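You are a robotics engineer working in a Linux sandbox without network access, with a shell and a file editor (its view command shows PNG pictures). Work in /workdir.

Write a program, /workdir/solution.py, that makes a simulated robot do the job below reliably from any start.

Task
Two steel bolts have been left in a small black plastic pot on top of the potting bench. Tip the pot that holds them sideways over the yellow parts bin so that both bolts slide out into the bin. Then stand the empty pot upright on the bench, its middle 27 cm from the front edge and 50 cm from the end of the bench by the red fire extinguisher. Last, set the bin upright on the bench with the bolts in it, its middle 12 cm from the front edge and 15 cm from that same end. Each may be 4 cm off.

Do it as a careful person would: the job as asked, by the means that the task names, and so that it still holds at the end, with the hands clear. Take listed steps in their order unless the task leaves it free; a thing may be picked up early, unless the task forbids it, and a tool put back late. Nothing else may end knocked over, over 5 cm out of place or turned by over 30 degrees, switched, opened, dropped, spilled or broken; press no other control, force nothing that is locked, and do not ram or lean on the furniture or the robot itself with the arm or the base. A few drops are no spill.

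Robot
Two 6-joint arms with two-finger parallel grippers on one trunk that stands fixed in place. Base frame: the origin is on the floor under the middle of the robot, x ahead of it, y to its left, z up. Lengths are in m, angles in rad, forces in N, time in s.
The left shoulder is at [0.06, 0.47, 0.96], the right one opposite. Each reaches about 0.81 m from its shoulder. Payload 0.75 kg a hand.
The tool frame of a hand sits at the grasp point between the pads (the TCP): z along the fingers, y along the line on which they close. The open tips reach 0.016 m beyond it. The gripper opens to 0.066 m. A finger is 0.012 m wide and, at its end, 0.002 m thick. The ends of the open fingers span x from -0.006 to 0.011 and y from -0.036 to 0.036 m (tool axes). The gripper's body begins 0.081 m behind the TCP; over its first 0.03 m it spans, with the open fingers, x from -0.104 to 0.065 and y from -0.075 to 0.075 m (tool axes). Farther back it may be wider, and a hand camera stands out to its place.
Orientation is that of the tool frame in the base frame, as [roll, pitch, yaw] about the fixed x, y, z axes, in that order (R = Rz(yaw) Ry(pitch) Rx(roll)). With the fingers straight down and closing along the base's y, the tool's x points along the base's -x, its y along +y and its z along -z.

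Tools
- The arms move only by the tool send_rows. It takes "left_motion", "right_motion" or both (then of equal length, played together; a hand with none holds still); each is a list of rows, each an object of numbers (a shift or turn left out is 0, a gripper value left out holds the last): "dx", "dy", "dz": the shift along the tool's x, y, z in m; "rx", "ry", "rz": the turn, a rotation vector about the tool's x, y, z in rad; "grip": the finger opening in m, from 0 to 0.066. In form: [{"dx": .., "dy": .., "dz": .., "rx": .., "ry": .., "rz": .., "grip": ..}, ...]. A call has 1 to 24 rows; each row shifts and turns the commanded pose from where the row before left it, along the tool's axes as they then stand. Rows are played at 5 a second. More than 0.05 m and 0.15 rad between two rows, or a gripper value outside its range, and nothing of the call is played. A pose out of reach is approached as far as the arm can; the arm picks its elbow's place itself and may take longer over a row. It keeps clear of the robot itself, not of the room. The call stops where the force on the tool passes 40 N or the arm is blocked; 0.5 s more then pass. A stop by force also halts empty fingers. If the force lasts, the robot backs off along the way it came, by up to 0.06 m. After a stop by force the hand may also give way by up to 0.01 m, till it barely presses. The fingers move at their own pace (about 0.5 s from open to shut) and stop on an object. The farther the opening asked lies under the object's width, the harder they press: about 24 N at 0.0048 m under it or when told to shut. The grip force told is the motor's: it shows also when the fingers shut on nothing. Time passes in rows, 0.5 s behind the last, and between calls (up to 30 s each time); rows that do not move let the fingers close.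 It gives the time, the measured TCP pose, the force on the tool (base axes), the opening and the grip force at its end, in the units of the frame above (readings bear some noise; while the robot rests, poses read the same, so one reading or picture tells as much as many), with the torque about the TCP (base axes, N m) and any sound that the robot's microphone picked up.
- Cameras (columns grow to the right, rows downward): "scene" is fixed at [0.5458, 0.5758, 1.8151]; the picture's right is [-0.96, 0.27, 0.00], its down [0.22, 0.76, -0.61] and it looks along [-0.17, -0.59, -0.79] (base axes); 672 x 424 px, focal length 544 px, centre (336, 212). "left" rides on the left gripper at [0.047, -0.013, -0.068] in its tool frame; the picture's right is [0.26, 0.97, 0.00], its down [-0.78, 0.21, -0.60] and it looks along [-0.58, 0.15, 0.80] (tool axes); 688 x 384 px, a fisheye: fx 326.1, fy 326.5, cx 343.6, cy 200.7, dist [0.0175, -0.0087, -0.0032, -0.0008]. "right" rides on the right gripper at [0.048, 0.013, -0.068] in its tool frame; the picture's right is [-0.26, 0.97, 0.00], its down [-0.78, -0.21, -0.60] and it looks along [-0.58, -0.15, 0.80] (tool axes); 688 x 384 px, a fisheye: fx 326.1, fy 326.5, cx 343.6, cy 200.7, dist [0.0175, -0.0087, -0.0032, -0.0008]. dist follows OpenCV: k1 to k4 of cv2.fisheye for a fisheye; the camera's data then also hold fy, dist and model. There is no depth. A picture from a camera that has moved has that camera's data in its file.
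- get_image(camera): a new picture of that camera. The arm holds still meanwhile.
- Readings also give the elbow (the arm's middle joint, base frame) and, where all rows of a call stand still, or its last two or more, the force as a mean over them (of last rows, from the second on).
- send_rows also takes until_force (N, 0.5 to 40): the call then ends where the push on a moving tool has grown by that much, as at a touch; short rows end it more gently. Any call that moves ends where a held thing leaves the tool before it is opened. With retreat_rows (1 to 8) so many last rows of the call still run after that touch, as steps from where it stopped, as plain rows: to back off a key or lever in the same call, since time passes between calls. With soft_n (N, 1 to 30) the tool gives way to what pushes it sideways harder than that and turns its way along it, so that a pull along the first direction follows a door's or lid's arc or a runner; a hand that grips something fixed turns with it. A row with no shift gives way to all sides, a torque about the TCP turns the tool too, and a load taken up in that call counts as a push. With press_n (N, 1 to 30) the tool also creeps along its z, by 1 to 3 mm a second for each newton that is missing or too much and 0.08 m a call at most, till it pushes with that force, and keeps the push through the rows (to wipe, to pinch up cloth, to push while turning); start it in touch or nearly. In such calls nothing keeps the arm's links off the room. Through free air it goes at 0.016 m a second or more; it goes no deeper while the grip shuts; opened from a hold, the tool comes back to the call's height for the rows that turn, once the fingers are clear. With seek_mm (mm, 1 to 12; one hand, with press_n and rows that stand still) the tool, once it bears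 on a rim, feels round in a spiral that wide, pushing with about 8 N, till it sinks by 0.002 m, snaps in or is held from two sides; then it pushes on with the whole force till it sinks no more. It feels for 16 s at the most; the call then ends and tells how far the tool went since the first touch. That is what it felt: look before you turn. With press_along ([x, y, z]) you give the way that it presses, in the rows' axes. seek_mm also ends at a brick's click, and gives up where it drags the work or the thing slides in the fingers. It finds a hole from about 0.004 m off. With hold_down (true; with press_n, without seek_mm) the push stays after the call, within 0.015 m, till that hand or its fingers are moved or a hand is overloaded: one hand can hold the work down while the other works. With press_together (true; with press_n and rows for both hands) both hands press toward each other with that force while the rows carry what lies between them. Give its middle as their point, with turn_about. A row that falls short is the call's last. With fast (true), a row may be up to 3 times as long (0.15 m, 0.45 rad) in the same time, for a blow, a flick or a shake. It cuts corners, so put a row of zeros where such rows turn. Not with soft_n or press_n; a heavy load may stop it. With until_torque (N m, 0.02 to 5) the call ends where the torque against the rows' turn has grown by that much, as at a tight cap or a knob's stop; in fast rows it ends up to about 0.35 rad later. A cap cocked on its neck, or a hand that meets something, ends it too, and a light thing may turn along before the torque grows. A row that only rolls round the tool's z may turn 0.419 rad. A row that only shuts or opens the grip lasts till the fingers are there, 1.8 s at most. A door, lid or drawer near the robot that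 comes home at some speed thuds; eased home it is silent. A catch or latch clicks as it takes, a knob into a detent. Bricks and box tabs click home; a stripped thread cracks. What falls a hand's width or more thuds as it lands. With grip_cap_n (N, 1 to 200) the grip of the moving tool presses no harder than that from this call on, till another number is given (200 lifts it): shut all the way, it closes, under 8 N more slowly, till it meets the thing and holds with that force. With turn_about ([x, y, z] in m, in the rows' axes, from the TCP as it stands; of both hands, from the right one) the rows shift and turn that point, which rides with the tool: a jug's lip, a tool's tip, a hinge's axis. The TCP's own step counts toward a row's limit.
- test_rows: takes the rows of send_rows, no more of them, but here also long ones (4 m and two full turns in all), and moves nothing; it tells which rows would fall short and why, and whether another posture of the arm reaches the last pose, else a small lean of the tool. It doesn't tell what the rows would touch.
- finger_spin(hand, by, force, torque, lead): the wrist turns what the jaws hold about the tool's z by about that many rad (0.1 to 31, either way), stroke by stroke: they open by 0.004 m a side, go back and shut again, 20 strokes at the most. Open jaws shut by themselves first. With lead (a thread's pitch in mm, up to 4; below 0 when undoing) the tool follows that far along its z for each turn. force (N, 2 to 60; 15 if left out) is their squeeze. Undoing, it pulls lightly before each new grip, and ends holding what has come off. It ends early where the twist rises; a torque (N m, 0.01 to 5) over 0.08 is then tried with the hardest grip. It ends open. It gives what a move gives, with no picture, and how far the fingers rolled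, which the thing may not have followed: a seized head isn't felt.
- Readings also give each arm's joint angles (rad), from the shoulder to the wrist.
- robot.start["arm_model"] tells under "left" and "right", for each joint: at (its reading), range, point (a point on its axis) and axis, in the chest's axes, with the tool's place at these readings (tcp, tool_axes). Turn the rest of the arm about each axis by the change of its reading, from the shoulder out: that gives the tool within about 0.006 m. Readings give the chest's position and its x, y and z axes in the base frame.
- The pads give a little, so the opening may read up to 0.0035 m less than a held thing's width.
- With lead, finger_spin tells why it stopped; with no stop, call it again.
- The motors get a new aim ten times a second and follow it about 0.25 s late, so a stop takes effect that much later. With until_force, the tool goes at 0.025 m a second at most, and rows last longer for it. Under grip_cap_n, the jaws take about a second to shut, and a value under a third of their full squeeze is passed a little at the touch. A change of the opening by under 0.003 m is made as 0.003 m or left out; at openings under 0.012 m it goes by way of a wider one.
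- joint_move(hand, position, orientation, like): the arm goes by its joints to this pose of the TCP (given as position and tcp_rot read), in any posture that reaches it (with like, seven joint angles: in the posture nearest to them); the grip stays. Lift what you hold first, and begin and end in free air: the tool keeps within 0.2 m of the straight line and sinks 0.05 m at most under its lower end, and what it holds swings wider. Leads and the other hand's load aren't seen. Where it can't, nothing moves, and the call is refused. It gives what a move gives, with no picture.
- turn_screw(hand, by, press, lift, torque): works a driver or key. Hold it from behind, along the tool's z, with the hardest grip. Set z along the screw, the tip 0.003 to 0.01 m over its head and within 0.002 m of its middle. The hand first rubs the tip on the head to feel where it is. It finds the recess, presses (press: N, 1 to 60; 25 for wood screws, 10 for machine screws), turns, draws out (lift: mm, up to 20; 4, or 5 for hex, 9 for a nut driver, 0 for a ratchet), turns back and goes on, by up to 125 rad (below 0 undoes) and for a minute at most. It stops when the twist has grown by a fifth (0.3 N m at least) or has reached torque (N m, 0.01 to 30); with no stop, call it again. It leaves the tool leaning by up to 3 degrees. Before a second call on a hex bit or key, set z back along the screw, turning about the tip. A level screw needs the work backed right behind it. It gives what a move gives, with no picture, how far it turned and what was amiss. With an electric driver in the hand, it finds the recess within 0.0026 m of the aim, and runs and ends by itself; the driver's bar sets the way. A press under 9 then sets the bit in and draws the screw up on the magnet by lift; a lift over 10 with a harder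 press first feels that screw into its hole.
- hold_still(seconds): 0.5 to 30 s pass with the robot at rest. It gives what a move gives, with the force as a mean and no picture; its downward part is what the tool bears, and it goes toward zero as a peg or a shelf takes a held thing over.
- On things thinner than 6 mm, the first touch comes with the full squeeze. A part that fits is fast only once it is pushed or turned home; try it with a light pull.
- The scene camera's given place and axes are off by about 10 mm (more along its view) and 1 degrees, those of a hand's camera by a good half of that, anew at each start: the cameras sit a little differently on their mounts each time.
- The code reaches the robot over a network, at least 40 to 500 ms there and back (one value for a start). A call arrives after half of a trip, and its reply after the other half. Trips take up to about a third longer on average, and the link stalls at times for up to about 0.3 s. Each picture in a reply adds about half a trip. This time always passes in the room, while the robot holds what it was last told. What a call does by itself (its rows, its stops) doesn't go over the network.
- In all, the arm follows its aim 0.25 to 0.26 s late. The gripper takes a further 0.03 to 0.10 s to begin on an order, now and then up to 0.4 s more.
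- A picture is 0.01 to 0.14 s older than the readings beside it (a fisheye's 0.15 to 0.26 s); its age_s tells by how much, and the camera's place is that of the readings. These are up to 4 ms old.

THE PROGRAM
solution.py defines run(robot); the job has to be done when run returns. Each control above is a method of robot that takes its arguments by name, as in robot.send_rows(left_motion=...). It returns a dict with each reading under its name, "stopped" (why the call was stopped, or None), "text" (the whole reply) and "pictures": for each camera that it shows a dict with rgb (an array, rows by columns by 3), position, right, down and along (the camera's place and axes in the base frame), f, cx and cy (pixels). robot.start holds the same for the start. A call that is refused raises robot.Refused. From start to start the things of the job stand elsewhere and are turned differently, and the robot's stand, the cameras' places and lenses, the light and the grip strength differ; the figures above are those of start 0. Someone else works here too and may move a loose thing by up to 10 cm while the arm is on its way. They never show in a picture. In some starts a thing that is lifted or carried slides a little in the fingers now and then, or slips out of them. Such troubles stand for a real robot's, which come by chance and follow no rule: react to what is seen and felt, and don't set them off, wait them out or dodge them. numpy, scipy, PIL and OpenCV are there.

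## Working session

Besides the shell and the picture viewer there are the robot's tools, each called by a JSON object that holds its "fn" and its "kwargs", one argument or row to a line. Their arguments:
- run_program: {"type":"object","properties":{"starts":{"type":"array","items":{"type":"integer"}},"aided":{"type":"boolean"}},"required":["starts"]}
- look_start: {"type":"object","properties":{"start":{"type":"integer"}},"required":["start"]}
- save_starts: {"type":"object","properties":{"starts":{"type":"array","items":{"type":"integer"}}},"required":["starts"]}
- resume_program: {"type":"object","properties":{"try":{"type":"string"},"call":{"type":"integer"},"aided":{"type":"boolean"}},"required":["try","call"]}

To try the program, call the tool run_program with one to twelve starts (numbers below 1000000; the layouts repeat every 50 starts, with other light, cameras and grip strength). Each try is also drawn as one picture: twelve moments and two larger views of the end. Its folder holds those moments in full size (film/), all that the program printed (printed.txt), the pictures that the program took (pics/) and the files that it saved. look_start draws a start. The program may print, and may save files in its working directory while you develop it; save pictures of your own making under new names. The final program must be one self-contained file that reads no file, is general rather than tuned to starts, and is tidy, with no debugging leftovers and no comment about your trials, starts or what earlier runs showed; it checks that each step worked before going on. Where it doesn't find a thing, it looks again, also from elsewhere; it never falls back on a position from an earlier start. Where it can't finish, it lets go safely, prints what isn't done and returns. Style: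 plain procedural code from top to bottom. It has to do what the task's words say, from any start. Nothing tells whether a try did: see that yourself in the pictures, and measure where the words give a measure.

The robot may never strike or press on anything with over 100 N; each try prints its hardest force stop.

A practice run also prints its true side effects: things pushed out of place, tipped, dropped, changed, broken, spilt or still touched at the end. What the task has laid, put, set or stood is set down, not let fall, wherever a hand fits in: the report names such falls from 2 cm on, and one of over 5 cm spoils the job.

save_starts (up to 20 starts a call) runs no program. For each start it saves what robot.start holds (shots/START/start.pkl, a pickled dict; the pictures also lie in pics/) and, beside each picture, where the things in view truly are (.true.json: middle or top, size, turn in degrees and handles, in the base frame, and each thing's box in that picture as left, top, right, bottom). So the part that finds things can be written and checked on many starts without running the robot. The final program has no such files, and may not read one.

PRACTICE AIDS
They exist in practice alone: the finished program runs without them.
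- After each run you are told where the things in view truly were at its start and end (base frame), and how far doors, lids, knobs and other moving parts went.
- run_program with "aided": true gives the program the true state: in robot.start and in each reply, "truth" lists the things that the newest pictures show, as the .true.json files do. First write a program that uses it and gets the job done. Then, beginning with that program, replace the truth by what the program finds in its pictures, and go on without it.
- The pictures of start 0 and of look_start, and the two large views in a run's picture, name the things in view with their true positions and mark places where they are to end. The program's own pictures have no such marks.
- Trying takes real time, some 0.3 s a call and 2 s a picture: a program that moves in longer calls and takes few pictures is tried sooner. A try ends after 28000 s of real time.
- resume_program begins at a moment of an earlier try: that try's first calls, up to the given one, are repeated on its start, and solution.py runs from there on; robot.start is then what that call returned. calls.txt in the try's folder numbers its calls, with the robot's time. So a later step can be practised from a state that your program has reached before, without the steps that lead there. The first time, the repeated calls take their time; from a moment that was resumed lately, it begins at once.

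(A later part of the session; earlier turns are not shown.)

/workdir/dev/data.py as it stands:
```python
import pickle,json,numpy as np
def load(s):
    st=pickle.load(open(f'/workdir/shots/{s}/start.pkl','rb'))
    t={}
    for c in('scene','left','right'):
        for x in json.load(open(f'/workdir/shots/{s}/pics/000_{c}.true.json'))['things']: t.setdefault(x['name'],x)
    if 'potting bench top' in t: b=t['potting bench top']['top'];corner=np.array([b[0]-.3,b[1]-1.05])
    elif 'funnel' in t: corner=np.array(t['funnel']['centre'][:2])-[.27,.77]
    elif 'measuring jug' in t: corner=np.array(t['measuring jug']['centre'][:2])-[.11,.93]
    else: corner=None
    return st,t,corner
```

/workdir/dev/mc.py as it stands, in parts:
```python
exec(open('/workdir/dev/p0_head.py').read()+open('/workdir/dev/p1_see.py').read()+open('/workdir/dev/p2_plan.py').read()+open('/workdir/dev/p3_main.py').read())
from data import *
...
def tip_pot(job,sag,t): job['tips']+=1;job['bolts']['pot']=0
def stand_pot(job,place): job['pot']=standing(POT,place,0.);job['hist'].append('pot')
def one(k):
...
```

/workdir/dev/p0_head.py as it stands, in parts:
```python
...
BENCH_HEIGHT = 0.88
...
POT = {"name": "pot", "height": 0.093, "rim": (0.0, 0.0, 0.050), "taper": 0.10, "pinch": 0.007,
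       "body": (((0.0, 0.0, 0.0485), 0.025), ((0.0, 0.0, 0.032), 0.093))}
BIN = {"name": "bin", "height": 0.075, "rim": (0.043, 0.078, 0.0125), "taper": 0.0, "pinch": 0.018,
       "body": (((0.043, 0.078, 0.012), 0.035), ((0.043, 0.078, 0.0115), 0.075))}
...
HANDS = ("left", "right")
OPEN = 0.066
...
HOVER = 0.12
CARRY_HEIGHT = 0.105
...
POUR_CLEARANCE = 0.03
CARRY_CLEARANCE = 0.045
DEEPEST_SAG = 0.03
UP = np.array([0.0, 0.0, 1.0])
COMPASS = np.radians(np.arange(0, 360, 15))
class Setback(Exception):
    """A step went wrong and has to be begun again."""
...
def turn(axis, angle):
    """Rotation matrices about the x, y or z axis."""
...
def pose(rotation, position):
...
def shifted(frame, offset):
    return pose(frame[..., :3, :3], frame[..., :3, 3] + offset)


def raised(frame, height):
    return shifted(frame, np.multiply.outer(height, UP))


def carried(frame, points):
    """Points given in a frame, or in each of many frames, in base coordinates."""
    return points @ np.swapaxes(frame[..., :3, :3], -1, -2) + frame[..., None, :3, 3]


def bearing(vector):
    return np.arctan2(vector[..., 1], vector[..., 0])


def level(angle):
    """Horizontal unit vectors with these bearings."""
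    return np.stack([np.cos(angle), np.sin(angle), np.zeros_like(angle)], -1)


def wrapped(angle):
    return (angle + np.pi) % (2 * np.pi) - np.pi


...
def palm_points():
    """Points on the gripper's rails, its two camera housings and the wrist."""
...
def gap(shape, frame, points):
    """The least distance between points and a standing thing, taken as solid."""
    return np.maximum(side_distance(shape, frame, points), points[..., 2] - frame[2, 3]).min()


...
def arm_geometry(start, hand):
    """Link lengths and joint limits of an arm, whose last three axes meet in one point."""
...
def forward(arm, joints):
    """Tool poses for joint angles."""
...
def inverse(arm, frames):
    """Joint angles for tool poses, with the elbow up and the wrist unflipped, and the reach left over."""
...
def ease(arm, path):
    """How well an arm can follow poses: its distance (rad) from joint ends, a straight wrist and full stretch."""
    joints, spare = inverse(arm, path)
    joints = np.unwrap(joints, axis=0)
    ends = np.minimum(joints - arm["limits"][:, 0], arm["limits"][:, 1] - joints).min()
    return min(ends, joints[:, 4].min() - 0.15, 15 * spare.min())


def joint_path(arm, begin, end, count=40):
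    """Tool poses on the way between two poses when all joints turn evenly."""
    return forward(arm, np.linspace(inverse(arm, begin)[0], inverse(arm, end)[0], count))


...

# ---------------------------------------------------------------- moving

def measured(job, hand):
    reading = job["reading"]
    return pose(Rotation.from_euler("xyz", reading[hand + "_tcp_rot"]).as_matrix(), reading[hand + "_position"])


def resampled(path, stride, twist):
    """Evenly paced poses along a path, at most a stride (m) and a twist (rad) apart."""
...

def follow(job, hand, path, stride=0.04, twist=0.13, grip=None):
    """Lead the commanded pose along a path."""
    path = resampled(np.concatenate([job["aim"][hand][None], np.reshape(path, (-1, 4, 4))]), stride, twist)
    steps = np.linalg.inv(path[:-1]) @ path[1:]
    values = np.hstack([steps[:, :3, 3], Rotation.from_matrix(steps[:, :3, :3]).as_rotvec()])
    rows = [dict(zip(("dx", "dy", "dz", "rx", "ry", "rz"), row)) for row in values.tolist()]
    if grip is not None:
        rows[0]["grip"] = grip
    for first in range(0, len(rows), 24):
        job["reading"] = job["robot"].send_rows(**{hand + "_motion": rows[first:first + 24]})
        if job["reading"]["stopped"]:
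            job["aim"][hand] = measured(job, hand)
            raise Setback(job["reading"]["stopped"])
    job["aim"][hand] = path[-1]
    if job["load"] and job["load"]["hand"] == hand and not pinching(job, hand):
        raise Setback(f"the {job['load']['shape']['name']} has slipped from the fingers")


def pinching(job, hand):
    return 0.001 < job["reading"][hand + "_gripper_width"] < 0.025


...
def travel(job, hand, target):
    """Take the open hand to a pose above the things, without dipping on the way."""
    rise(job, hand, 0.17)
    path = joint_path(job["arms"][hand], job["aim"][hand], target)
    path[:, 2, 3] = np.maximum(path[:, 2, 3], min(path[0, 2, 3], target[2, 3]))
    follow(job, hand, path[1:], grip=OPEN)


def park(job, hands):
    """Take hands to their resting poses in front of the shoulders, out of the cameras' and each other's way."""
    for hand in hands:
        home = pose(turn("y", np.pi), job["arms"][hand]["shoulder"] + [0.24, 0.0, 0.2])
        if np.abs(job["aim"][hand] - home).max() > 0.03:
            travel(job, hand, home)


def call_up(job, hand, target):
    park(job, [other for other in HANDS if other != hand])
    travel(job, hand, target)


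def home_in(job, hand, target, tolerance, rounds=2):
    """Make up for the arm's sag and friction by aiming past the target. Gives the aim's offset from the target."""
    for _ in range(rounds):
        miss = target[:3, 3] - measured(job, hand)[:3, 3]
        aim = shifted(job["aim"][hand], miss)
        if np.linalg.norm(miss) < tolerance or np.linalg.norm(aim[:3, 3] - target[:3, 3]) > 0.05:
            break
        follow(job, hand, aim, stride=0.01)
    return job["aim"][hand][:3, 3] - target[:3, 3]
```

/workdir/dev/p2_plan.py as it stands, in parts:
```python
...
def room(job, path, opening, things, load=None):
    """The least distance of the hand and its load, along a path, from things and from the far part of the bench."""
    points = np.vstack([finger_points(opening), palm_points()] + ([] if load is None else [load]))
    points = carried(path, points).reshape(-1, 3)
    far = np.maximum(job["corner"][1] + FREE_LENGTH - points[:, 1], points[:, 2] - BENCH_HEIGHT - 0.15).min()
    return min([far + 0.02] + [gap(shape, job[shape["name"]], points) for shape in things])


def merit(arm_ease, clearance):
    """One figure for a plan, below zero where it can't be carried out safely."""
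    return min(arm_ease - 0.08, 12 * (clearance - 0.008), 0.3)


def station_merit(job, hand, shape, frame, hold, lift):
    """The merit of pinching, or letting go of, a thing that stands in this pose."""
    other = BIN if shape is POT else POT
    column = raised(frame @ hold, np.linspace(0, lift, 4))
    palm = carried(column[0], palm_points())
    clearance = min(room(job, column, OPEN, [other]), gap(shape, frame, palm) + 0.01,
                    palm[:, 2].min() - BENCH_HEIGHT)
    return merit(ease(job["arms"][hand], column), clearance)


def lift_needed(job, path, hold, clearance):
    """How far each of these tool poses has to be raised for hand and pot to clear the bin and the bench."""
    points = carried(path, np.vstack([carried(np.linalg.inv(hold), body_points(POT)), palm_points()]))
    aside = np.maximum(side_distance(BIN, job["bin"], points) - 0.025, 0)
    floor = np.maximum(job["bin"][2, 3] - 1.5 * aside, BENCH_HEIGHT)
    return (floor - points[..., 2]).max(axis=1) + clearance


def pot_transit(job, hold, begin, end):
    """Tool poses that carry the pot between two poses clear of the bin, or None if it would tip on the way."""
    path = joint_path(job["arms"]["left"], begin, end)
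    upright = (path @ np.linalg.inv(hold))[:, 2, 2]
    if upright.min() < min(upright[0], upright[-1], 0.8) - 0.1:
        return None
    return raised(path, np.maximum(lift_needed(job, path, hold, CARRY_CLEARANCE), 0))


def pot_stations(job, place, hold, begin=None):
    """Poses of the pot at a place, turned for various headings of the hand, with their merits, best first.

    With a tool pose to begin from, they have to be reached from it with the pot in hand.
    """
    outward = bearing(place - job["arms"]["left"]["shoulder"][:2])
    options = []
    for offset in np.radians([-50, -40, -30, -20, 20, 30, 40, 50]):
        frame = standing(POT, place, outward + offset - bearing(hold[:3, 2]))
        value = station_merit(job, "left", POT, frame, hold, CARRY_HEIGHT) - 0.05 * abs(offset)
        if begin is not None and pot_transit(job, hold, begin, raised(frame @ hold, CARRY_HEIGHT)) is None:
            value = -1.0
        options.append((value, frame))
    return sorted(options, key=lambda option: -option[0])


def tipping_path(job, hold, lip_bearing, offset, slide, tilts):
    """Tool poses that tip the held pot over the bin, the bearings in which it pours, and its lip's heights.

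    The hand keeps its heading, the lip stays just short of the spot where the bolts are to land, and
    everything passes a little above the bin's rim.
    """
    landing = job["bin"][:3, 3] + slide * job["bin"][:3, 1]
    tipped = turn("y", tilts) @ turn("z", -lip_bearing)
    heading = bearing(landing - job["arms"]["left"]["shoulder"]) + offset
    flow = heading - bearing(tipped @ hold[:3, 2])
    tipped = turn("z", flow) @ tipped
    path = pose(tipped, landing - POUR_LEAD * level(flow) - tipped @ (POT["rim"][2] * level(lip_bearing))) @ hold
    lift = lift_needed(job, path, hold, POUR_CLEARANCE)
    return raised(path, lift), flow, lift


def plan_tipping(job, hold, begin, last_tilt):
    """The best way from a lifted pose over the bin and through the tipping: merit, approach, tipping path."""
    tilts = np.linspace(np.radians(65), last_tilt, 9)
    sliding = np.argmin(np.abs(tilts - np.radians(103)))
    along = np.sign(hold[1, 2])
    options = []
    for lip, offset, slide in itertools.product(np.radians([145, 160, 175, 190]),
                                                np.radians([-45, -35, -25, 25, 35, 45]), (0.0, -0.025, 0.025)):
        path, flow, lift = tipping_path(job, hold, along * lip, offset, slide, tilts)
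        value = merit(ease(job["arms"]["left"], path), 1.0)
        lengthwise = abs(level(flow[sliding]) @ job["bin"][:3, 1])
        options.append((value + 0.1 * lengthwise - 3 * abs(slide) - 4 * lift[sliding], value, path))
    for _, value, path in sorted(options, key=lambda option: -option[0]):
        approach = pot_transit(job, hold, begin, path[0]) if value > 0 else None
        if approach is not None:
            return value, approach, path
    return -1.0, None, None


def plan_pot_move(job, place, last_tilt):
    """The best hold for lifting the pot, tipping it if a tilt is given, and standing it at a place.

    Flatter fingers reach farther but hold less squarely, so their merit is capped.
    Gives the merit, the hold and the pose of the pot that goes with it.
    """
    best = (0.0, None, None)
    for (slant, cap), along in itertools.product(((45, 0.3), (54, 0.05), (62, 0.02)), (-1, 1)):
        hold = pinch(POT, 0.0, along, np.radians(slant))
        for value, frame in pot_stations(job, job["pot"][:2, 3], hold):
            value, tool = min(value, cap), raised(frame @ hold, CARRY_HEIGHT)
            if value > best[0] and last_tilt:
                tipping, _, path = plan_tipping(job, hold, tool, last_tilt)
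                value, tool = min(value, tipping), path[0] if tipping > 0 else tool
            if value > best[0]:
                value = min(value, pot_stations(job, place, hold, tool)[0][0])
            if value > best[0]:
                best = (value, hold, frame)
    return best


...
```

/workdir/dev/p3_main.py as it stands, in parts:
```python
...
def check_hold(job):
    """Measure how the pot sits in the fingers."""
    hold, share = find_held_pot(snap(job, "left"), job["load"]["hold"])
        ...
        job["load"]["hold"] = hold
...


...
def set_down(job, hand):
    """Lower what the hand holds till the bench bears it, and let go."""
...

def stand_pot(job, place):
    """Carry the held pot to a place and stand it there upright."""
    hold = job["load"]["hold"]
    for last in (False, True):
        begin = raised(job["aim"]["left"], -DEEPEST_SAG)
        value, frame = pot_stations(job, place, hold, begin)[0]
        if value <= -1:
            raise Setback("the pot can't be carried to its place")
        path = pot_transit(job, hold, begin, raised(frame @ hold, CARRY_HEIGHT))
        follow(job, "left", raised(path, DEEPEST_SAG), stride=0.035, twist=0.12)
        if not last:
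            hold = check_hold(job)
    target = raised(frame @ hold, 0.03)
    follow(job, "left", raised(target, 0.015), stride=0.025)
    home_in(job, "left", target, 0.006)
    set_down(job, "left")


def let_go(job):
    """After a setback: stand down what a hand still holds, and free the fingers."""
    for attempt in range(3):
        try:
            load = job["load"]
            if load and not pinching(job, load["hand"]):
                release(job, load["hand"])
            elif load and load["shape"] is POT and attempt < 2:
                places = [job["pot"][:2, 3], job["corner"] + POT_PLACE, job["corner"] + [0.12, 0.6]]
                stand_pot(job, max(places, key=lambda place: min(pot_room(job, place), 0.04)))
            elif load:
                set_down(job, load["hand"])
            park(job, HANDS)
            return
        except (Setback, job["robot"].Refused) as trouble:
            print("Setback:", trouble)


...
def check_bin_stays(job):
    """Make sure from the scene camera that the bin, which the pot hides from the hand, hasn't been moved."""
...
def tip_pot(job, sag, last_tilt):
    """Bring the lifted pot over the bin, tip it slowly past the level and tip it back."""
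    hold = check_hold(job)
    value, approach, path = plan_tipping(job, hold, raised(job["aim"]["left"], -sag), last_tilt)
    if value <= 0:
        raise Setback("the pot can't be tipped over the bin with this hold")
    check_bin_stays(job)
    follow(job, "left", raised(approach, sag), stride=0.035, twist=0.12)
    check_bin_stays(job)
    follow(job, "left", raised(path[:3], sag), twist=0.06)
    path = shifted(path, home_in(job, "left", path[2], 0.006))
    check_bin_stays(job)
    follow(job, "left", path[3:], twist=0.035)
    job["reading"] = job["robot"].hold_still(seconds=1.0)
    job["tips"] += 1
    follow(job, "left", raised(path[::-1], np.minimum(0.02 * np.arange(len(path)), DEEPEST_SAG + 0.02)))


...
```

```bash
cd /workdir/dev; python - <<'E'
import pickle,numpy as np
exec(open('p0_head.py').read())
np.set_printoptions(precision=3,suppress=True,linewidth=200)
for run,ns in (('017_start15',(29,35,36,38,39)),('017_start26',(93,95,97,120))):
    log=pickle.load(open(f'/workdir/runs/{run}/log.pkl','rb'))
    for n in ns:
        e=log[n];print(run,n,'aim',log[n+1]['aim']['left'][:3,3],list(e['reading']),'\n',e['reading']['text'][:900],'\n')
import glob
from collections import Counter
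C=Counter()
for f in sorted(glob.glob('/workdir/runs/01[2-7]*/log.pkl')):
    log=pickle.load(open(f,'rb'))
    for e in log:
        t=e['reading'].get('text','')
        if e['name']=='send_rows' and ('short' in t or 'reach' in t): C[f.split('/')[-2]]+=1
print(C)
E
```

```text
017_start15 29 aim [ 0.585 -0.028  1.116] ['stopped', 'text', 'clock', 'left_position', 'left_tcp_rot', 'left_contact_force', 'left_torque', 'left_gripper_width', 'left_gripper_force', 'left_joint angles', 'left_elbow', 'left hand out of reach, approached as far as the arm can', 'right_position', 'right_tcp_rot', 'right_contact_force', 'right_torque', 'right_gripper_width', 'right_gripper_force', 'right_joint angles', 'right_elbow', "left joints allow a turn about the tool's z of", 'chest position', 'chest axes'] 
 clock: 57.7
left_position: [0.5848, -0.0183, 1.1073]
left_tcp_rot: [-1.915, -0.585, -1.609]
left_contact_force: [-14.8, 18.9, -3.8]
left_torque: [0.05, 0.32, 0.31]
left_gripper_width: 0.0086
left_gripper_force: 32.9
left_joint angles: [0.92, 0.827, 0.0, 0.595, -1.004, 0.805, -3.047]
left_elbow: [0.2181, 0.2619, 1.1192]
left hand out of reach, approached as far as the arm can: row 11 (row 11: joint 6 at its end (1 is at the shoulder); short by 0.008 m and 0.052 rad)
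right_position: [0.3009, -0.4713, 1.1563]
right_tcp_rot: [3.121, -0.009, 3.136]
right_contact_force: [3.4, 1.0, 0.8]
right_torque: [0.02, -0.06, 0.0]
right_gripper_width: 0.0659
right_gripper_force: 0.0
right_joint angles: [-0.023, -0.335, 0.0, 1.59, 0.021, 1.895, -0.01]
right_elbow: [0.018, -0.469, 1.263]
left joints allow a turn about the tool's z of: [0.0, -6.109]
chest position: [-0.0, -0.0001, 0.96]
chest axes: [[1.0, 0.0 

017_start15 35 aim [ 0.585 -0.028  1.151] ['stopped', 'text', 'clock', 'left_position', 'left_tcp_rot', 'left_contact_force', 'left_torque', 'left_gripper_width', 'left_gripper_force', 'left_joint angles', 'left_elbow', 'left hand out of reach, approached as far as the arm can', 'right_position', 'right_tcp_rot', 'right_contact_force', 'right_torque', 'right_gripper_width', 'right_gripper_force', 'right_joint angles', 'right_elbow', "left joints allow a turn about the tool's z of", 'chest position', 'chest axes'] 
 clock: 70.0
left_position: [0.5719, -0.0336, 1.1302]
left_tcp_rot: [-1.733, -0.436, -1.737]
left_contact_force: [-7.4, 11.1, -6.8]
left_torque: [-0.01, -0.16, -0.27]
left_gripper_width: 0.0086
left_gripper_force: 32.9
left_joint angles: [0.962, 0.826, 0.0, 0.614, -1.218, 0.775, -3.049]
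left_elbow: [0.209, 0.2559, 1.12]
left hand out of reach, approached as far as the arm can: row 8 (row 8: joint 6 at its end (1 is at the shoulder); short by 0.008 m and 0.087 rad)
right_position: [0.3004, -0.4714, 1.1568]
right_tcp_rot: [3.121, -0.007, 3.136]
right_contact_force: [3.6, -0.4, 1.5]
right_torque: [0.04, -0.05, 0.01]
right_gripper_width: 0.0659
right_gripper_force: 0.1
right_joint angles: [-0.023, -0.337, 0.0, 1.59, 0.021, 1.895, -0.01]
right_elbow: [0.0169, -0.4691, 1.2629]
left joints allow a turn about the tool's z of: [0.0, -6.109]
chest position: [-0.0, -0.0001, 0.96]
chest axes: [[1.0,  

017_start15 36 aim [0.655 0.138 1.088] ['stopped', 'text', 'clock', 'left_position', 'left_tcp_rot', 'left_contact_force', 'left_torque', 'left_gripper_width', 'left_gripper_force', 'left_joint angles', 'left_elbow', 'left hand out of reach, approached as far as the arm can', 'right_position', 'right_tcp_rot', 'right_contact_force', 'right_torque', 'right_gripper_width', 'right_gripper_force', 'right_joint angles', 'right_elbow', "left joints allow a turn about the tool's z of", 'chest position', 'chest axes'] 
 clock: 70.8
left_position: [0.5845, -0.019, 1.1184]
left_tcp_rot: [-1.8, -0.482, -1.676]
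left_contact_force: [-3.5, 5.4, -6.5]
left_torque: [-0.03, -0.21, -0.33]
left_gripper_width: 0.0086
left_gripper_force: 32.7
left_joint angles: [0.93, 0.824, 0.0, 0.618, -1.141, 0.787, -3.051]
left_elbow: [0.216, 0.261, 1.1201]
left hand out of reach, approached as far as the arm can: row 1 (row 1: joint 6 at its end (1 is at the shoulder); short by 0.01 m and 0.035 rad)
right_position: [0.3004, -0.4714, 1.1568]
right_tcp_rot: [3.121, -0.007, 3.136]
right_contact_force: [3.1, -0.2, 1.6]
right_torque: [0.02, -0.03, -0.02]
right_gripper_width: 0.0659
right_gripper_force: 0.0
right_joint angles: [-0.023, -0.337, 0.0, 1.59, 0.021, 1.895, -0.01]
right_elbow: [0.0169, -0.4691, 1.2629]
left joints allow a turn about the tool's z of: [0.0, -6.109]
chest position: [-0.0, -0.0001, 0.96]
chest axes: [[1.0, 0.0, 

017_start15 38 aim [0.655 0.138 1.089] ['stopped', 'text', 'clock', 'left_position', 'left_tcp_rot', 'left_contact_force', 'left_torque', 'left_gripper_width', 'left_gripper_force', 'left_joint angles', 'left_elbow', 'right_position', 'right_tcp_rot', 'right_contact_force', 'right_torque', 'right_gripper_width', 'right_gripper_force', 'right_joint angles', 'right_elbow', "left joints allow a turn about the tool's z of", 'chest position', 'chest axes'] 
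 clock: 72.5
left_position: [0.5847, -0.0188, 1.1166]
left_tcp_rot: [-1.798, -0.464, -1.679]
left_contact_force: [21.4, -30.5, 3.8]
left_torque: [-0.02, 0.28, 0.38]
left_gripper_width: 0.0086
left_gripper_force: 32.8
left_joint angles: [0.93, 0.824, 0.0, 0.625, -1.15, 0.785, -3.058]
left_elbow: [0.216, 0.261, 1.1201]
right_position: [0.3003, -0.4714, 1.1568]
right_tcp_rot: [3.121, -0.007, 3.136]
right_contact_force: [3.6, -0.7, 1.2]
right_torque: [0.01, -0.03, -0.08]
right_gripper_width: 0.0659
right_gripper_force: 0.1
right_joint angles: [-0.023, -0.337, 0.0, 1.59, 0.021, 1.895, -0.01]
right_elbow: [0.0169, -0.4691, 1.2629]
left joints allow a turn about the tool's z of: [0.0, -6.109]
chest position: [-0.0, -0.0001, 0.96]
chest axes: [[1.0, 0.0, 0.0], [0.0, 1.0, 0.0], [0.0, 0.0, 1.0]] 

017_start15 39 aim [0.678 0.128 1.01 ] ['stopped', 'text', 'clock', 'left_position', 'left_tcp_rot', 'left_contact_force', 'left_torque', 'left_gripper_width', 'left_gripper_force', 'left_joint angles', 'left_elbow', 'left hand out of reach, approached as far as the arm can', 'right_position', 'right_tcp_rot', 'right_contact_force', 'right_torque', 'right_gripper_width', 'right_gripper_force', 'right_joint angles', 'right_elbow', "left joints allow a turn about the tool's z of", 'chest position', 'chest axes'] 
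 clock: 73.2
left_position: [0.5846, -0.0188, 1.1166]
left_tcp_rot: [-1.798, -0.464, -1.679]
left_contact_force: [19.2, -28.9, 3.6]
left_torque: [-0.05, 0.28, 0.35]
left_gripper_width: 0.0086
left_gripper_force: 33.2
left_joint angles: [0.93, 0.824, 0.0, 0.627, -1.15, 0.785, -3.058]
left_elbow: [0.216, 0.261, 1.1201]
left hand out of reach, approached as far as the arm can: row 1 (row 1: joint 6 at its end (1 is at the shoulder); short by 0.021 m and 0.0 rad)
right_position: [0.3003, -0.4715, 1.1569]
right_tcp_rot: [3.121, -0.007, 3.136]
right_contact_force: [3.0, -0.8, 1.8]
right_torque: [-0.03, -0.01, -0.06]
right_gripper_width: 0.0659
right_gripper_force: 0.1
right_joint angles: [-0.023, -0.337, 0.0, 1.59, 0.021, 1.895, -0.01]
right_elbow: [0.0169, -0.4691, 1.2629]
left joints allow a turn about the tool's z of: [0.0, -6.109]
chest position: [-0.0, -0.0001, 0.96]
chest axes: [[1.0, 0.0 

017_start26 93 aim [0.647 0.169 1.086] ['stopped', 'text', 'clock', 'left_position', 'left_tcp_rot', 'left_contact_force', 'left_torque', 'left_gripper_width', 'left_gripper_force', 'left_joint angles', 'left_elbow', 'right_position', 'right_tcp_rot', 'right_contact_force', 'right_torque', 'right_gripper_width', 'right_gripper_force', 'right_joint angles', 'right_elbow', "left joints allow a turn about the tool's z of", 'chest position', 'chest axes'] 
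 clock: 195.1
left_position: [0.6484, 0.1614, 1.1284]
left_tcp_rot: [-2.911, -0.942, -1.05]
left_contact_force: [-25.4, 9.8, -11.4]
left_torque: [0.27, 0.19, -0.04]
left_gripper_width: 0.066
left_gripper_force: 0.0
left_joint angles: [0.393, 0.593, 0.0, 0.752, 0.393, 0.908, 2.505]
left_elbow: [0.2611, 0.3872, 1.176]
right_position: [0.3056, -0.4707, 1.1546]
right_tcp_rot: [-3.138, -0.016, -3.133]
right_contact_force: [8.1, 0.2, 4.2]
right_torque: [-0.04, -0.21, 0.0]
right_gripper_width: 0.066
right_gripper_force: 0.1
right_joint angles: [0.0, -0.318, 0.0, 1.581, -0.003, 1.894, -0.01]
right_elbow: [0.0231, -0.47, 1.2641]
left joints allow a turn about the tool's z of: [5.585, -0.524]
chest position: [-0.0002, -0.0001, 0.9599]
chest axes: [[1.0, 0.0, 0.0], [0.0, 1.0, 0.0], [0.0, 0.0, 1.0]] 

017_start26 95 aim [0.647 0.169 1.024] ['stopped', 'text', 'clock', 'left_position', 'left_tcp_rot', 'left_contact_force', 'left_torque', 'left_gripper_width', 'left_gripper_force', 'left_joint angles', 'left_elbow', 'right_position', 'right_tcp_rot', 'right_contact_force', 'right_torque', 'right_gripper_width', 'right_gripper_force', 'right_joint angles', 'right_elbow', "left joints allow a turn about the tool's z of", 'chest position', 'chest axes'] 
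 clock: 197.4
left_position: [0.661, 0.1648, 1.0737]
left_tcp_rot: [-2.909, -0.962, -1.056]
left_contact_force: [5.6, -2.9, 7.1]
left_torque: [0.17, 0.22, -0.2]
left_gripper_width: 0.066
left_gripper_force: 0.0
left_joint angles: [0.374, 0.599, 0.0, 0.935, 0.51, 0.731, 2.356]
left_elbow: [0.263, 0.3901, 1.1741]
right_position: [0.3053, -0.4707, 1.1545]
right_tcp_rot: [-3.138, -0.016, -3.133]
right_contact_force: [7.8, 0.7, 4.5]
right_torque: [-0.07, -0.19, -0.01]
right_gripper_width: 0.066
right_gripper_force: 0.1
right_joint angles: [0.0, -0.318, 0.0, 1.581, -0.003, 1.895, -0.01]
right_elbow: [0.0231, -0.47, 1.2641]
left joints allow a turn about the tool's z of: [5.411, -0.698]
chest position: [-0.0002, -0.0001, 0.9599]
chest axes: [[1.0, 0.0, 0.0], [0.0, 1.0, 0.0], [0.0, 0.0, 1.0]] 

017_start26 97 aim [0.646 0.172 0.986] ['stopped', 'text', 'clock', 'left_position', 'left_tcp_rot', 'left_contact_force', 'left_torque', 'left_gripper_width', 'left_gripper_force', 'left_joint angles', 'left_elbow', 'right_position', 'right_tcp_rot', 'right_contact_force', 'right_torque', 'right_gripper_width', 'right_gripper_force', 'right_joint angles', 'right_elbow', "left joints allow a turn about the tool's z of", 'chest position', 'chest axes'] 
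 clock: 199.3
left_position: [0.6667, 0.172, 1.0368]
left_tcp_rot: [-2.909, -0.964, -1.054]
left_contact_force: [5.2, -3.2, 7.0]
left_torque: [0.16, 0.19, -0.22]
left_gripper_width: 0.066
left_gripper_force: 0.2
left_joint angles: [0.356, 0.614, 0.0, 1.033, 0.599, 0.641, 2.241]
left_elbow: [0.2681, 0.3931, 1.1709]
right_position: [0.3051, -0.4707, 1.1545]
right_tcp_rot: [-3.138, -0.016, -3.133]
right_contact_force: [7.0, 0.7, 3.0]
right_torque: [-0.08, -0.18, 0.03]
right_gripper_width: 0.066
right_gripper_force: 0.0
right_joint angles: [0.0, -0.319, 0.0, 1.581, -0.003, 1.895, -0.01]
right_elbow: [0.0231, -0.47, 1.2641]
left joints allow a turn about the tool's z of: [5.236, -0.698]
chest position: [-0.0002, -0.0001, 0.9599]
chest axes: [[1.0, 0.0, 0.0], [0.0, 1.0, 0.0], [0.0, 0.0, 1.0]] 

017_start26 120 aim [0.634 0.172 0.982] ['stopped', 'text', 'clock', 'left_position', 'left_tcp_rot', 'left_contact_force', 'left_torque', 'left_gripper_width', 'left_gripper_force', 'left_joint angles', 'left_elbow', 'right_position', 'right_tcp_rot', 'right_contact_force', 'right_torque', 'right_gripper_width', 'right_gripper_force', 'right_joint angles', 'right_elbow', "left joints allow a turn about the tool's z of", 'chest position', 'chest axes'] 
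 clock: 252.0
left_position: [0.6568, 0.1738, 1.0079]
left_tcp_rot: [-2.941, -0.939, -1.031]
left_contact_force: [20.6, -8.4, 1.4]
left_torque: [0.16, 0.22, -0.17]
left_gripper_width: 0.066
left_gripper_force: 0.0
left_joint angles: [0.36, 0.6, 0.0, 1.14, 0.646, 0.592, 2.18]
left_elbow: [0.2652, 0.3929, 1.1741]
right_position: [0.305, -0.4699, 1.1557]
right_tcp_rot: [-3.138, -0.016, -3.136]
right_contact_force: [7.2, 1.8, 3.7]
right_torque: [-0.07, -0.19, -0.04]
right_gripper_width: 0.066
right_gripper_force: 0.0
right_joint angles: [0.003, -0.318, 0.0, 1.578, -0.003, 1.899, -0.005]
right_elbow: [0.023, -0.47, 1.264]
left joints allow a turn about the tool's z of: [5.236, -0.873]
chest position: [-0.0002, -0.0001, 0.9599]
chest axes: [[1.0, 0.0, 0.0], [0.0, 1.0, 0.0], [0.0, 0.0, 1.0]] 

Counter({'017_start15': 10, '012_start6': 1, '014_start24': 1, '015_start15': 1, '017_start26': 1})
```

```bash
cd /workdir/dev; cat > sh.py <<'E'
import pickle,numpy as np,glob,sys
exec(open('/workdir/dev/p0_head.py').read())
np.set_printoptions(precision=3,suppress=True,linewidth=200)
for f in sorted(glob.glob(f'/workdir/runs/{sys.argv[1]}/log.pkl')):
    log=pickle.load(open(f,'rb'));c=0;worst=(0,0);wr=(0,0);jl=(9,0);sp=(9,0);w5=(9,0)
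    for e,nx in zip(log,log[1:]):
        if e['name']!='send_rows': continue
        for k,v in e['reading'].items():
            if 'out of reach' in k and c<2: c+=1;print('   ',f.split('/')[-2],e['n'],'>'.join(e['stack'][-4:]),e['kw'],v,np.array(e['reading'][k.split()[0]+'_joint angles']))
        h=list(e['kw'])[0].split('_')[0]
        if 'aim' in nx and not(nx['name']=='send_rows' and nx['stack']==e['stack'] and list(e['kw'].values())[0]==24):
            T=measured(e,h);A=nx['aim'][h];d=np.linalg.norm((T-A)[:3,3]);a=Rotation.from_matrix(T[:3,:3].T@A[:3,:3]).magnitude()
            worst=max(worst,(round(d,3),e['n']));wr=max(wr,(round(a,3),e['n']))
        q=np.array(e['reading'][h+'_joint angles']);jl=min(jl,(round(3.05-abs(q[[4,6]]).max(),2),e['n']));sp=min(sp,(q[3],e['n']));w5=min(w5,(q[5],e['n']))
    print(f.split('/')[-2],'dev',*worst,'rot',*wr,'roll limit',*jl,'elbow',*sp,'wrist',*w5)
E
python sh.py '01[2-7]*'
```

```text
012_start45 dev 0.026 94 rot 0.05 121 roll limit 0.2 82 elbow 0.368 92 wrist 0.469 75
    012_start6 65 do_step>move_pot>stand_pot>follow {'left_motion': 2} row 2 (row 2: the arm is stretched; short by 0.006 m and 0.07 rad) [ 0.422  0.862  0.     0.243 -0.161  1.59  -2.66 ]
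012_start6 dev 0.032 80 rot 0.063 76 roll limit 0.23 55 elbow 0.243 65 wrist 0.764 48
013_start0 dev 0.034 58 rot 0.058 16 roll limit 0.42 66 elbow 0.328 14 wrist 0.482 47
013_start22 dev 0.029 54 rot 0.05 54 roll limit 0.58 62 elbow 0.483 32 wrist 0.497 70
013_start24 dev 0.04 63 rot 0.06 21 roll limit 0.19 88 elbow 0.398 81 wrist 0.672 63
013_start3 dev 0.027 54 rot 0.046 86 roll limit -0.0 62 elbow 0.326 32 wrist 0.56 45
013_start31 dev 0.024 101 rot 0.047 91 roll limit 0.02 94 elbow 0.281 104 wrist 0.574 48
013_start52 dev 0.034 34 rot 0.058 34 roll limit 0.41 42 elbow 0.682 62 wrist 0.529 23
013_start67 dev 0.031 27 rot 0.061 64 roll limit 0.39 35 elbow 0.819 55 wrist 0.511 20
013_start71 dev 0.035 31 rot 0.059 31 roll limit 0.42 39 elbow 0.707 60 wrist 0.585 22
014_start10 dev 0.034 35 rot 0.056 35 roll limit 0.12 58 elbow 0.386 62 wrist 0.497 24
014_start11 dev 0.036 35 rot 0.06 35 roll limit 0.15 28 elbow 0.852 60 wrist 0.569 24
014_start12 dev 0.028 49 rot 0.056 35 roll limit 0.34 53 elbow 0.67 7 wrist 0.527 24
014_start13 dev 0.035 87 rot 0.06 87 roll limit 0.28 88 elbow 0.667 112 wrist 0.52 43
014_start14 dev 0.034 64 rot 0.053 64 roll limit 0.19 57 elbow 0.291 67 wrist 0.927 108
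014_start22 dev 0.029 94 rot 0.054 94 roll limit 0.41 62 elbow 0.251 87 wrist 0.569 48
    014_start24 64 do_step>move_pot>stand_pot>follow {'left_motion': 3} row 3 (row 3: the arm is stretched; short by 0.003 m and 0.052 rad) [0.511 0.859 0.    0.281 0.185 1.475 2.482]
014_start24 dev 0.038 61 rot 0.059 75 roll limit 0.21 36 elbow 0.281 64 wrist 0.803 18
014_start31 dev 0.031 69 rot 0.064 63 roll limit 0.19 56 elbow 0.635 87 wrist 0.588 51
014_start4 dev 0.035 41 rot 0.061 40 roll limit 0.36 48 elbow 0.637 19 wrist 0.565 33
014_start5 dev 0.019 182 rot 0.037 169 roll limit 0.18 47 elbow 0.63 8 wrist 0.518 162
014_start7 dev 0.041 35 rot 0.061 35 roll limit 0.11 31 elbow 0.431 65 wrist 0.567 26
014_start9 dev 0.03 95 rot 0.055 86 roll limit 0.24 93 elbow 0.538 112 wrist 0.482 42
    015_start15 66 do_step>move_pot>stand_pot>follow {'left_motion': 12} row 11 (row 11: the arm is stretched; short by 0.003 m and 0.035 rad) [ 0.63   0.916  0.     0.248 -0.391  1.265 -2.684]
015_start15 dev 0.036 70 rot 0.174 70 roll limit 0.2 58 elbow 0.229 68 wrist 0.607 53
015_start16 dev 0.024 38 rot 0.043 38 roll limit 0.21 55 elbow 0.438 60 wrist 0.48 79
015_start17 dev 0.031 27 rot 0.057 27 roll limit 0.5 30 elbow 0.709 56 wrist 0.534 21
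015_start18 dev 0.028 64 rot 0.056 63 roll limit 0.41 35 elbow 0.469 61 wrist 0.541 22
015_start19 dev 0.033 61 rot 0.062 61 roll limit 0.28 54 elbow 0.473 13 wrist 0.714 123
015_start20 dev 0.024 68 rot 0.048 68 roll limit 0.45 55 elbow 0.609 55 wrist 0.548 26
015_start23 dev 0.033 35 rot 0.057 34 roll limit 0.23 7 elbow 0.55 57 wrist 0.529 22
015_start25 dev 0.033 69 rot 0.056 70 roll limit 0.26 27 elbow 0.764 53 wrist 0.536 79
015_start26 dev 0.028 66 rot 0.049 66 roll limit 0.04 27 elbow 0.583 27 wrist 0.571 22
015_start27 dev 0.031 33 rot 0.059 33 roll limit 0.23 7 elbow 0.59 36 wrist 0.574 22
015_start4 dev 0.009 16 rot 0.025 16 roll limit 0.39 16 elbow 1.929 13 wrist 0.976 14
015_start5 dev 0.031 30 rot 0.056 30 roll limit 0.14 38 elbow 0.539 38 wrist 0.461 23
016_start1 dev 0.035 61 rot 0.055 61 roll limit 0.15 62 elbow 0.688 8 wrist 0.501 22
016_start2 dev 0.036 28 rot 0.059 28 roll limit 0.34 52 elbow 0.585 52 wrist 0.555 21
016_start21 dev 0.034 29 rot 0.063 28 roll limit 0.47 36 elbow 0.675 55 wrist 0.6 22
016_start28 dev 0.032 90 rot 0.062 40 roll limit 0.13 29 elbow 0.634 68 wrist 0.597 23
016_start29 dev 0.023 47 rot 0.041 47 roll limit 0.17 27 elbow 0.625 8 wrist 0.52 23
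016_start30 dev 0.033 33 rot 0.061 33 roll limit 0.35 51 elbow 0.26 36 wrist 0.524 21
016_start32 dev 0.03 53 rot 0.054 53 roll limit 0.34 77 elbow 0.49 92 wrist 0.71 21
016_start33 dev 0.032 33 rot 0.057 33 roll limit 0.11 50 elbow 0.592 50 wrist 0.534 21
016_start34 dev 0.037 30 rot 0.058 29 roll limit 0.47 37 elbow 0.62 66 wrist 0.497 23
016_start35 dev 0.032 36 rot 0.053 36 roll limit 0.16 29 elbow 0.536 63 wrist 0.513 24
016_start4 dev 0.037 28 rot 0.058 28 roll limit 0.3 7 elbow 0.595 58 wrist 0.548 22
016_start8 dev 0.031 41 rot 0.056 40 roll limit 0.16 13 elbow 0.482 13 wrist 0.417 80
    017_start15 29 do_step>move_pot>tip_pot>follow {'left_motion': 11} row 11 (row 11: joint 6 at its end (1 is at the shoulder); short by 0.008 m and 0.052 rad) [ 0.92   0.827  0.     0.595 -1.004  0.805 -3.047]
    017_start15 35 do_step>move_pot>tip_pot>follow {'left_motion': 9} row 8 (row 8: joint 6 at its end (1 is at the shoulder); short by 0.008 m and 0.087 rad) [ 0.962  0.826  0.     0.614 -1.218  0.775 -3.049]
017_start15 dev 0.559 74 rot 2.047 55 roll limit -0.02 45 elbow 0.241 71 wrist 0.525 24
    017_start26 62 do_step>move_pot>tip_pot>follow {'left_motion': 9} row 8 (row 8: joint 6 at its end (1 is at the shoulder); short by 0.011 m and 0.122 rad) [ 1.11   0.855  0.     0.572 -1.306  0.991 -3.067]
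017_start26 dev 0.067 76 rot 0.252 76 roll limit -0.02 62 elbow 0.504 203 wrist 0.478 126
017_start28 dev 0.033 42 rot 0.058 42 roll limit 0.11 37 elbow 0.454 68 wrist 0.496 25
```

```bash
cd /workdir/dev; python - <<'E'
s=open('p0_head.py').read()
s=s.replace('''CARRY_CLEARANCE = 0.045
DEEPEST_SAG = 0.03
''','''HEADROOM = 0.05  # added to an aim near the bin, since the arm can hang well below its aim
''')
old=s[s.index('def joint_path'):s.index('# ---------------------------------------------------------------- moving')]
new='''def drawn_in(arm, frames):
    """Tool poses, shifted level toward the shoulder where they would stretch the arm too far."""
    wrist = frames[..., :3, 3] - arm["palm"] * frames[..., :3, 2] - arm["shoulder"]
    reach = np.sqrt(np.maximum((arm["upper"] + arm["fore"] - 0.011) ** 2 - wrist[..., 2] ** 2, 0))
    excess = np.maximum(np.linalg.norm(wrist[..., :2], axis=-1) - reach, 0)
    return shifted(frames, -excess[..., None] * level(bearing(wrist)))


def feasible(arm, path):
    """The nearest path that keeps within the arm's reach and short of its joints' ends."""
    joints = np.unwrap(inverse(arm, drawn_in(arm, path))[0], axis=0)
    return forward(arm, np.clip(joints, arm["limits"][:, 0] + 0.04, arm["limits"][:, 1] - 0.04))


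def joint_path(arm, begin, end, count=40):
    """Tool poses on the way between two poses when all joints turn evenly."""
    return forward(arm, np.linspace(*inverse(arm, drawn_in(arm, np.stack([begin, end])))[0], count))


'''
s=s.replace(old,new)
old=s[s.index('def follow('):s.index('def pinching')]
new='''def follow(job, hand, path, stride=0.04, twist=0.13, grip=None):
    """Lead the commanded pose along a path."""
    path = np.concatenate([job["aim"][hand][None], np.reshape(path, (-1, 4, 4))])
    path[1:] = feasible(job["arms"][hand], path)[1:]
    path = resampled(path, stride, twist)
    steps = np.linalg.inv(path[:-1]) @ path[1:]
    values = np.hstack([steps[:, :3, 3], Rotation.from_matrix(steps[:, :3, :3]).as_rotvec()])
    rows = [dict(zip(("dx", "dy", "dz", "rx", "ry", "rz"), row)) for row in values.tolist()]
    if grip is not None:
        rows[0]["grip"] = grip
    for first in range(0, len(rows), 24):
        reply = job["reading"] = job["robot"].send_rows(**{hand + "_motion": rows[first:first + 24]})
        if reply["stopped"] or "out of reach" in reply["text"]:
            job["aim"][hand] = measured(job, hand)
            raise Setback(reply["stopped"] or f"the {hand} arm fell short of its path")
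    job["aim"][hand] = path[-1]
    if job["load"] and job["load"]["hand"] == hand and not pinching(job, hand):
        raise Setback(f"the {job['load']['shape']['name']} has slipped from the fingers")


'''
s=s.replace(old,new)
old=s[s.index('def park('):s.index('def call_up')]
new='''def park(job, hands):
    """Take hands to their resting poses in front of the shoulders, out of the cameras' and each other's way.

    Rows are relative, so a hand that doesn't arrive is sent there by its joints, which resets its commanded pose.
    """
    for hand in hands:
        home = pose(turn("y", np.pi), job["arms"][hand]["shoulder"] + [0.24, 0.0, 0.2])
        if np.abs(job["aim"][hand] - home).max() > 0.03:
            travel(job, hand, home)
            miss = np.abs(measured(job, hand) - home)
            if miss[:3, 3].max() > 0.02 or miss[:3, :3].max() > 0.06:
                job["reading"] = job["robot"].joint_move(hand=hand, position=home[:3, 3].tolist(),
                                                         orientation=[np.pi, 0.0, np.pi],
                                                         like=job["reading"][hand + "_joint angles"])


'''
s=s.replace(old,new)
s=s.replace('''Gives the aim's offset from the target."""
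    for _ in range(rounds):''','''Gives the aim's offset from the target."""
    target = drawn_in(job["arms"][hand], target)
    for _ in range(rounds):''')
open('p0_head.py','w').write(s)

s=open('p2_plan.py').read()
old=s[s.index('def station_merit'):s.index('def lift_needed')]
new='''def station_merit(job, hand, shape, frame, hold, lift):
    """The merit of pinching, or letting go of, a thing that stands in this pose.

    Just above the thing the hand moves straight up and down; higher up it may be drawn in.
    """
    arm, other = job["arms"][hand], BIN if shape is POT else POT
    column = raised(frame @ hold, np.linspace(0, lift, 5))
    column[2:] = drawn_in(arm, column[2:])
    palm = carried(column[0], palm_points())
    clearance = min(room(job, column, OPEN, [other]), gap(shape, frame, palm) + 0.01,
                    palm[:, 2].min() - BENCH_HEIGHT)
    return merit(ease(arm, column), clearance)


'''
s=s.replace(old,new)
s=s.replace('''def lift_needed(job, path, hold, clearance):
    """How far each of these tool poses has to be raised for hand and pot to clear the bin and the bench."""''','''def lift_needed(job, path, hold):
    """How far each of these tool poses has to be raised for hand and pot to pass just above the bin and the bench."""''')
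s=s.replace(".max(axis=1) + clearance",".max(axis=1) + POUR_CLEARANCE")
s=s.replace("np.maximum(lift_needed(job, path, hold, CARRY_CLEARANCE), 0)","np.maximum(lift_needed(job, path, hold) + HEADROOM, 0)")
s=s.replace("lift = lift_needed(job, path, hold, POUR_CLEARANCE)","lift = lift_needed(job, path, hold)")
s=s.replace('''station_merit(job, "left", POT, frame, hold, CARRY_HEIGHT) - 0.05''','''station_merit(job, "left", POT, frame, hold, HOVER + 0.02) - 0.05''')
s=s.replace("pot_transit(job, hold, begin, raised(frame @ hold, CARRY_HEIGHT)) is None","pot_transit(job, hold, begin, raised(frame @ hold, HOVER)) is None")
s=s.replace('''        value = merit(ease(job["arms"]["left"], path), 1.0)
''','''        value = merit(ease(arm, np.concatenate([path, drawn_in(arm, raised(path[::-1], HEADROOM))])), 1.0)
''')
s=s.replace('''    along = np.sign(hold[1, 2])
''','''    arm, along = job["arms"]["left"], np.sign(hold[1, 2])
''')
s=s.replace("pot_transit(job, hold, begin, path[0]) if value","pot_transit(job, hold, begin, raised(path[0], HEADROOM)) if value")
s=s.replace("((45, 0.3), (54, 0.05), (62, 0.02))","((45, 0.3), (55, 0.005))")
s=s.replace("Flatter fingers reach farther but hold less squarely, so their merit is capped.","Flatter fingers reach farther but hold less squarely, so they are the last resort.")
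s=s.replace("min(value, cap), raised(frame @ hold, CARRY_HEIGHT)","min(value, cap), raised(frame @ hold, HOVER)")
s=s.replace("min(value, tipping), path[0] if tipping > 0 else tool","min(value, tipping), raised(path[0], HEADROOM) if tipping > 0 else tool")
open('p2_plan.py','w').write(s)

s=open('p3_main.py').read()
old=s[s.index('def stand_pot'):s.index('def let_go')]
new='''def stand_pot(job, place):
    """Carry the held pot to a place and stand it there upright."""
    hold = job["load"]["hold"]
    for last in (False, True):
        value, frame = pot_stations(job, place, hold, job["aim"]["left"])[0]
        if value <= -1:
            raise Setback("the pot can't be carried to its place")
        follow(job, "left", pot_transit(job, hold, job["aim"]["left"], raised(frame @ hold, HOVER)),
               stride=0.035, twist=0.12)
        if not last:
            hold = check_hold(job)
    target = raised(frame @ hold, 0.03)
    follow(job, "left", raised(target, 0.015), stride=0.025)
    home_in(job, "left", target, 0.006)
    held = measured(job, "left") @ np.linalg.inv(hold)
    if held[2, 2] < np.cos(0.25) or np.linalg.norm(held[:3, 3] - frame[:3, 3]) > 0.07:
        raise Setback("the pot hasn't arrived upright above its place")
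    set_down(job, "left")


'''
s=s.replace(old,new)
s=s.replace('''plan_tipping(job, hold, raised(job["aim"]["left"], -sag), last_tilt)''','''plan_tipping(job, hold, job["aim"]["left"], last_tilt)''')
s=s.replace('''follow(job, "left", raised(approach, sag), stride''','''follow(job, "left", approach, stride''')
s=s.replace('''    path = shifted(path, home_in(job, "left", path[2], 0.006))
    check_bin_stays(job)
    follow(job, "left", path[3:], twist=0.035)
''','''    offset = home_in(job, "left", path[2], 0.006)
    check_bin_stays(job)
    follow(job, "left", shifted(path[3:], offset), twist=0.035)
''')
s=s.replace("raised(path[::-1], np.minimum(0.02 * np.arange(len(path)), DEEPEST_SAG + 0.02))","raised(path[::-1], HEADROOM)")
open('p3_main.py','w').write(s)
E
grep -n 'reach_bearing\|CARRY_HEIGHT' p?_*.py
python - <<'E'
import pickle,numpy as np,glob
exec(open('/workdir/dev/p0_head.py').read())
import sys;sys.path.insert(0,'/workdir/dev')
from data import *
np.set_printoptions(precision=4,suppress=True,linewidth=200)
for s in (15,26,28,1):
    f=sorted(glob.glob(f'/workdir/runs/01[567]_start{s}/log.pkl'))[0];log=pickle.load(open(f,'rb'));st=load(s)[0];E=[];H=[]
    for e in log:
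        for h in HANDS:
            a=arm_geometry(st,h);T=measured(e,h);q,sp=inverse(a,T);qq=np.delete(e['reading'][h+'_joint angles'],2);F=forward(a,qq)
            E.append(np.r_[np.linalg.norm((F-T)[:3,3]),np.abs(wrapped(q-qq))*(sp>.008)])
            if 'park' in e['stack'] and log[e['n']+1]['stack']!=e['stack'] and 'rise' not in e['stack'] and h+'_motion' in e['kw']:
                m=np.abs(T-pose(turn("y", np.pi), a["shoulder"] + [0.24, 0.0, 0.2]));H.append((m[:3,3].max(),m[:3,:3].max()))
    print(s,np.max(E,0),'home',np.max(H,0),type(e['reading']['left_joint angles']))
E
OMP_NUM_THREADS=1 OPENBLAS_NUM_THREADS=1 timeout 500 python mc.py 'range(300)'
```

```text
p0_head.py:42:CARRY_HEIGHT = 0.105
p3_main.py:313:    sag = lift(job, "left", CARRY_HEIGHT)
15 [0.0011 0.0019 0.0027 0.005  0.0028 0.0039 0.0036] home [0.0098 0.1318] <class 'list'>
26 [0.0011 0.0022 0.0027 0.0056 0.0036 0.0037 0.0046] home [0.0084 0.017 ] <class 'list'>
28 [0.0013 0.0014 0.0022 0.0047 0.0057 0.0046 0.0059] home [0.0063 0.017 ] <class 'list'>
1 [0.0013 0.0024 0.0024 0.0034 0.0047 0.0031 0.0064] home [0.0063 0.023 ] <class 'list'>
```

```bash
cd /workdir/dev; export OMP_NUM_THREADS=1 OPENBLAS_NUM_THREADS=1; time python mc.py 'range(250,270)'; sh build.sh dbg.py; awk 'length>120{print FILENAME": "FNR}' p0_head.py p1_see.py p2_plan.py p3_main.py
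```

```text
0 failed
real	0m23.510s
user	0m45.116s
sys	0m0.118s
```

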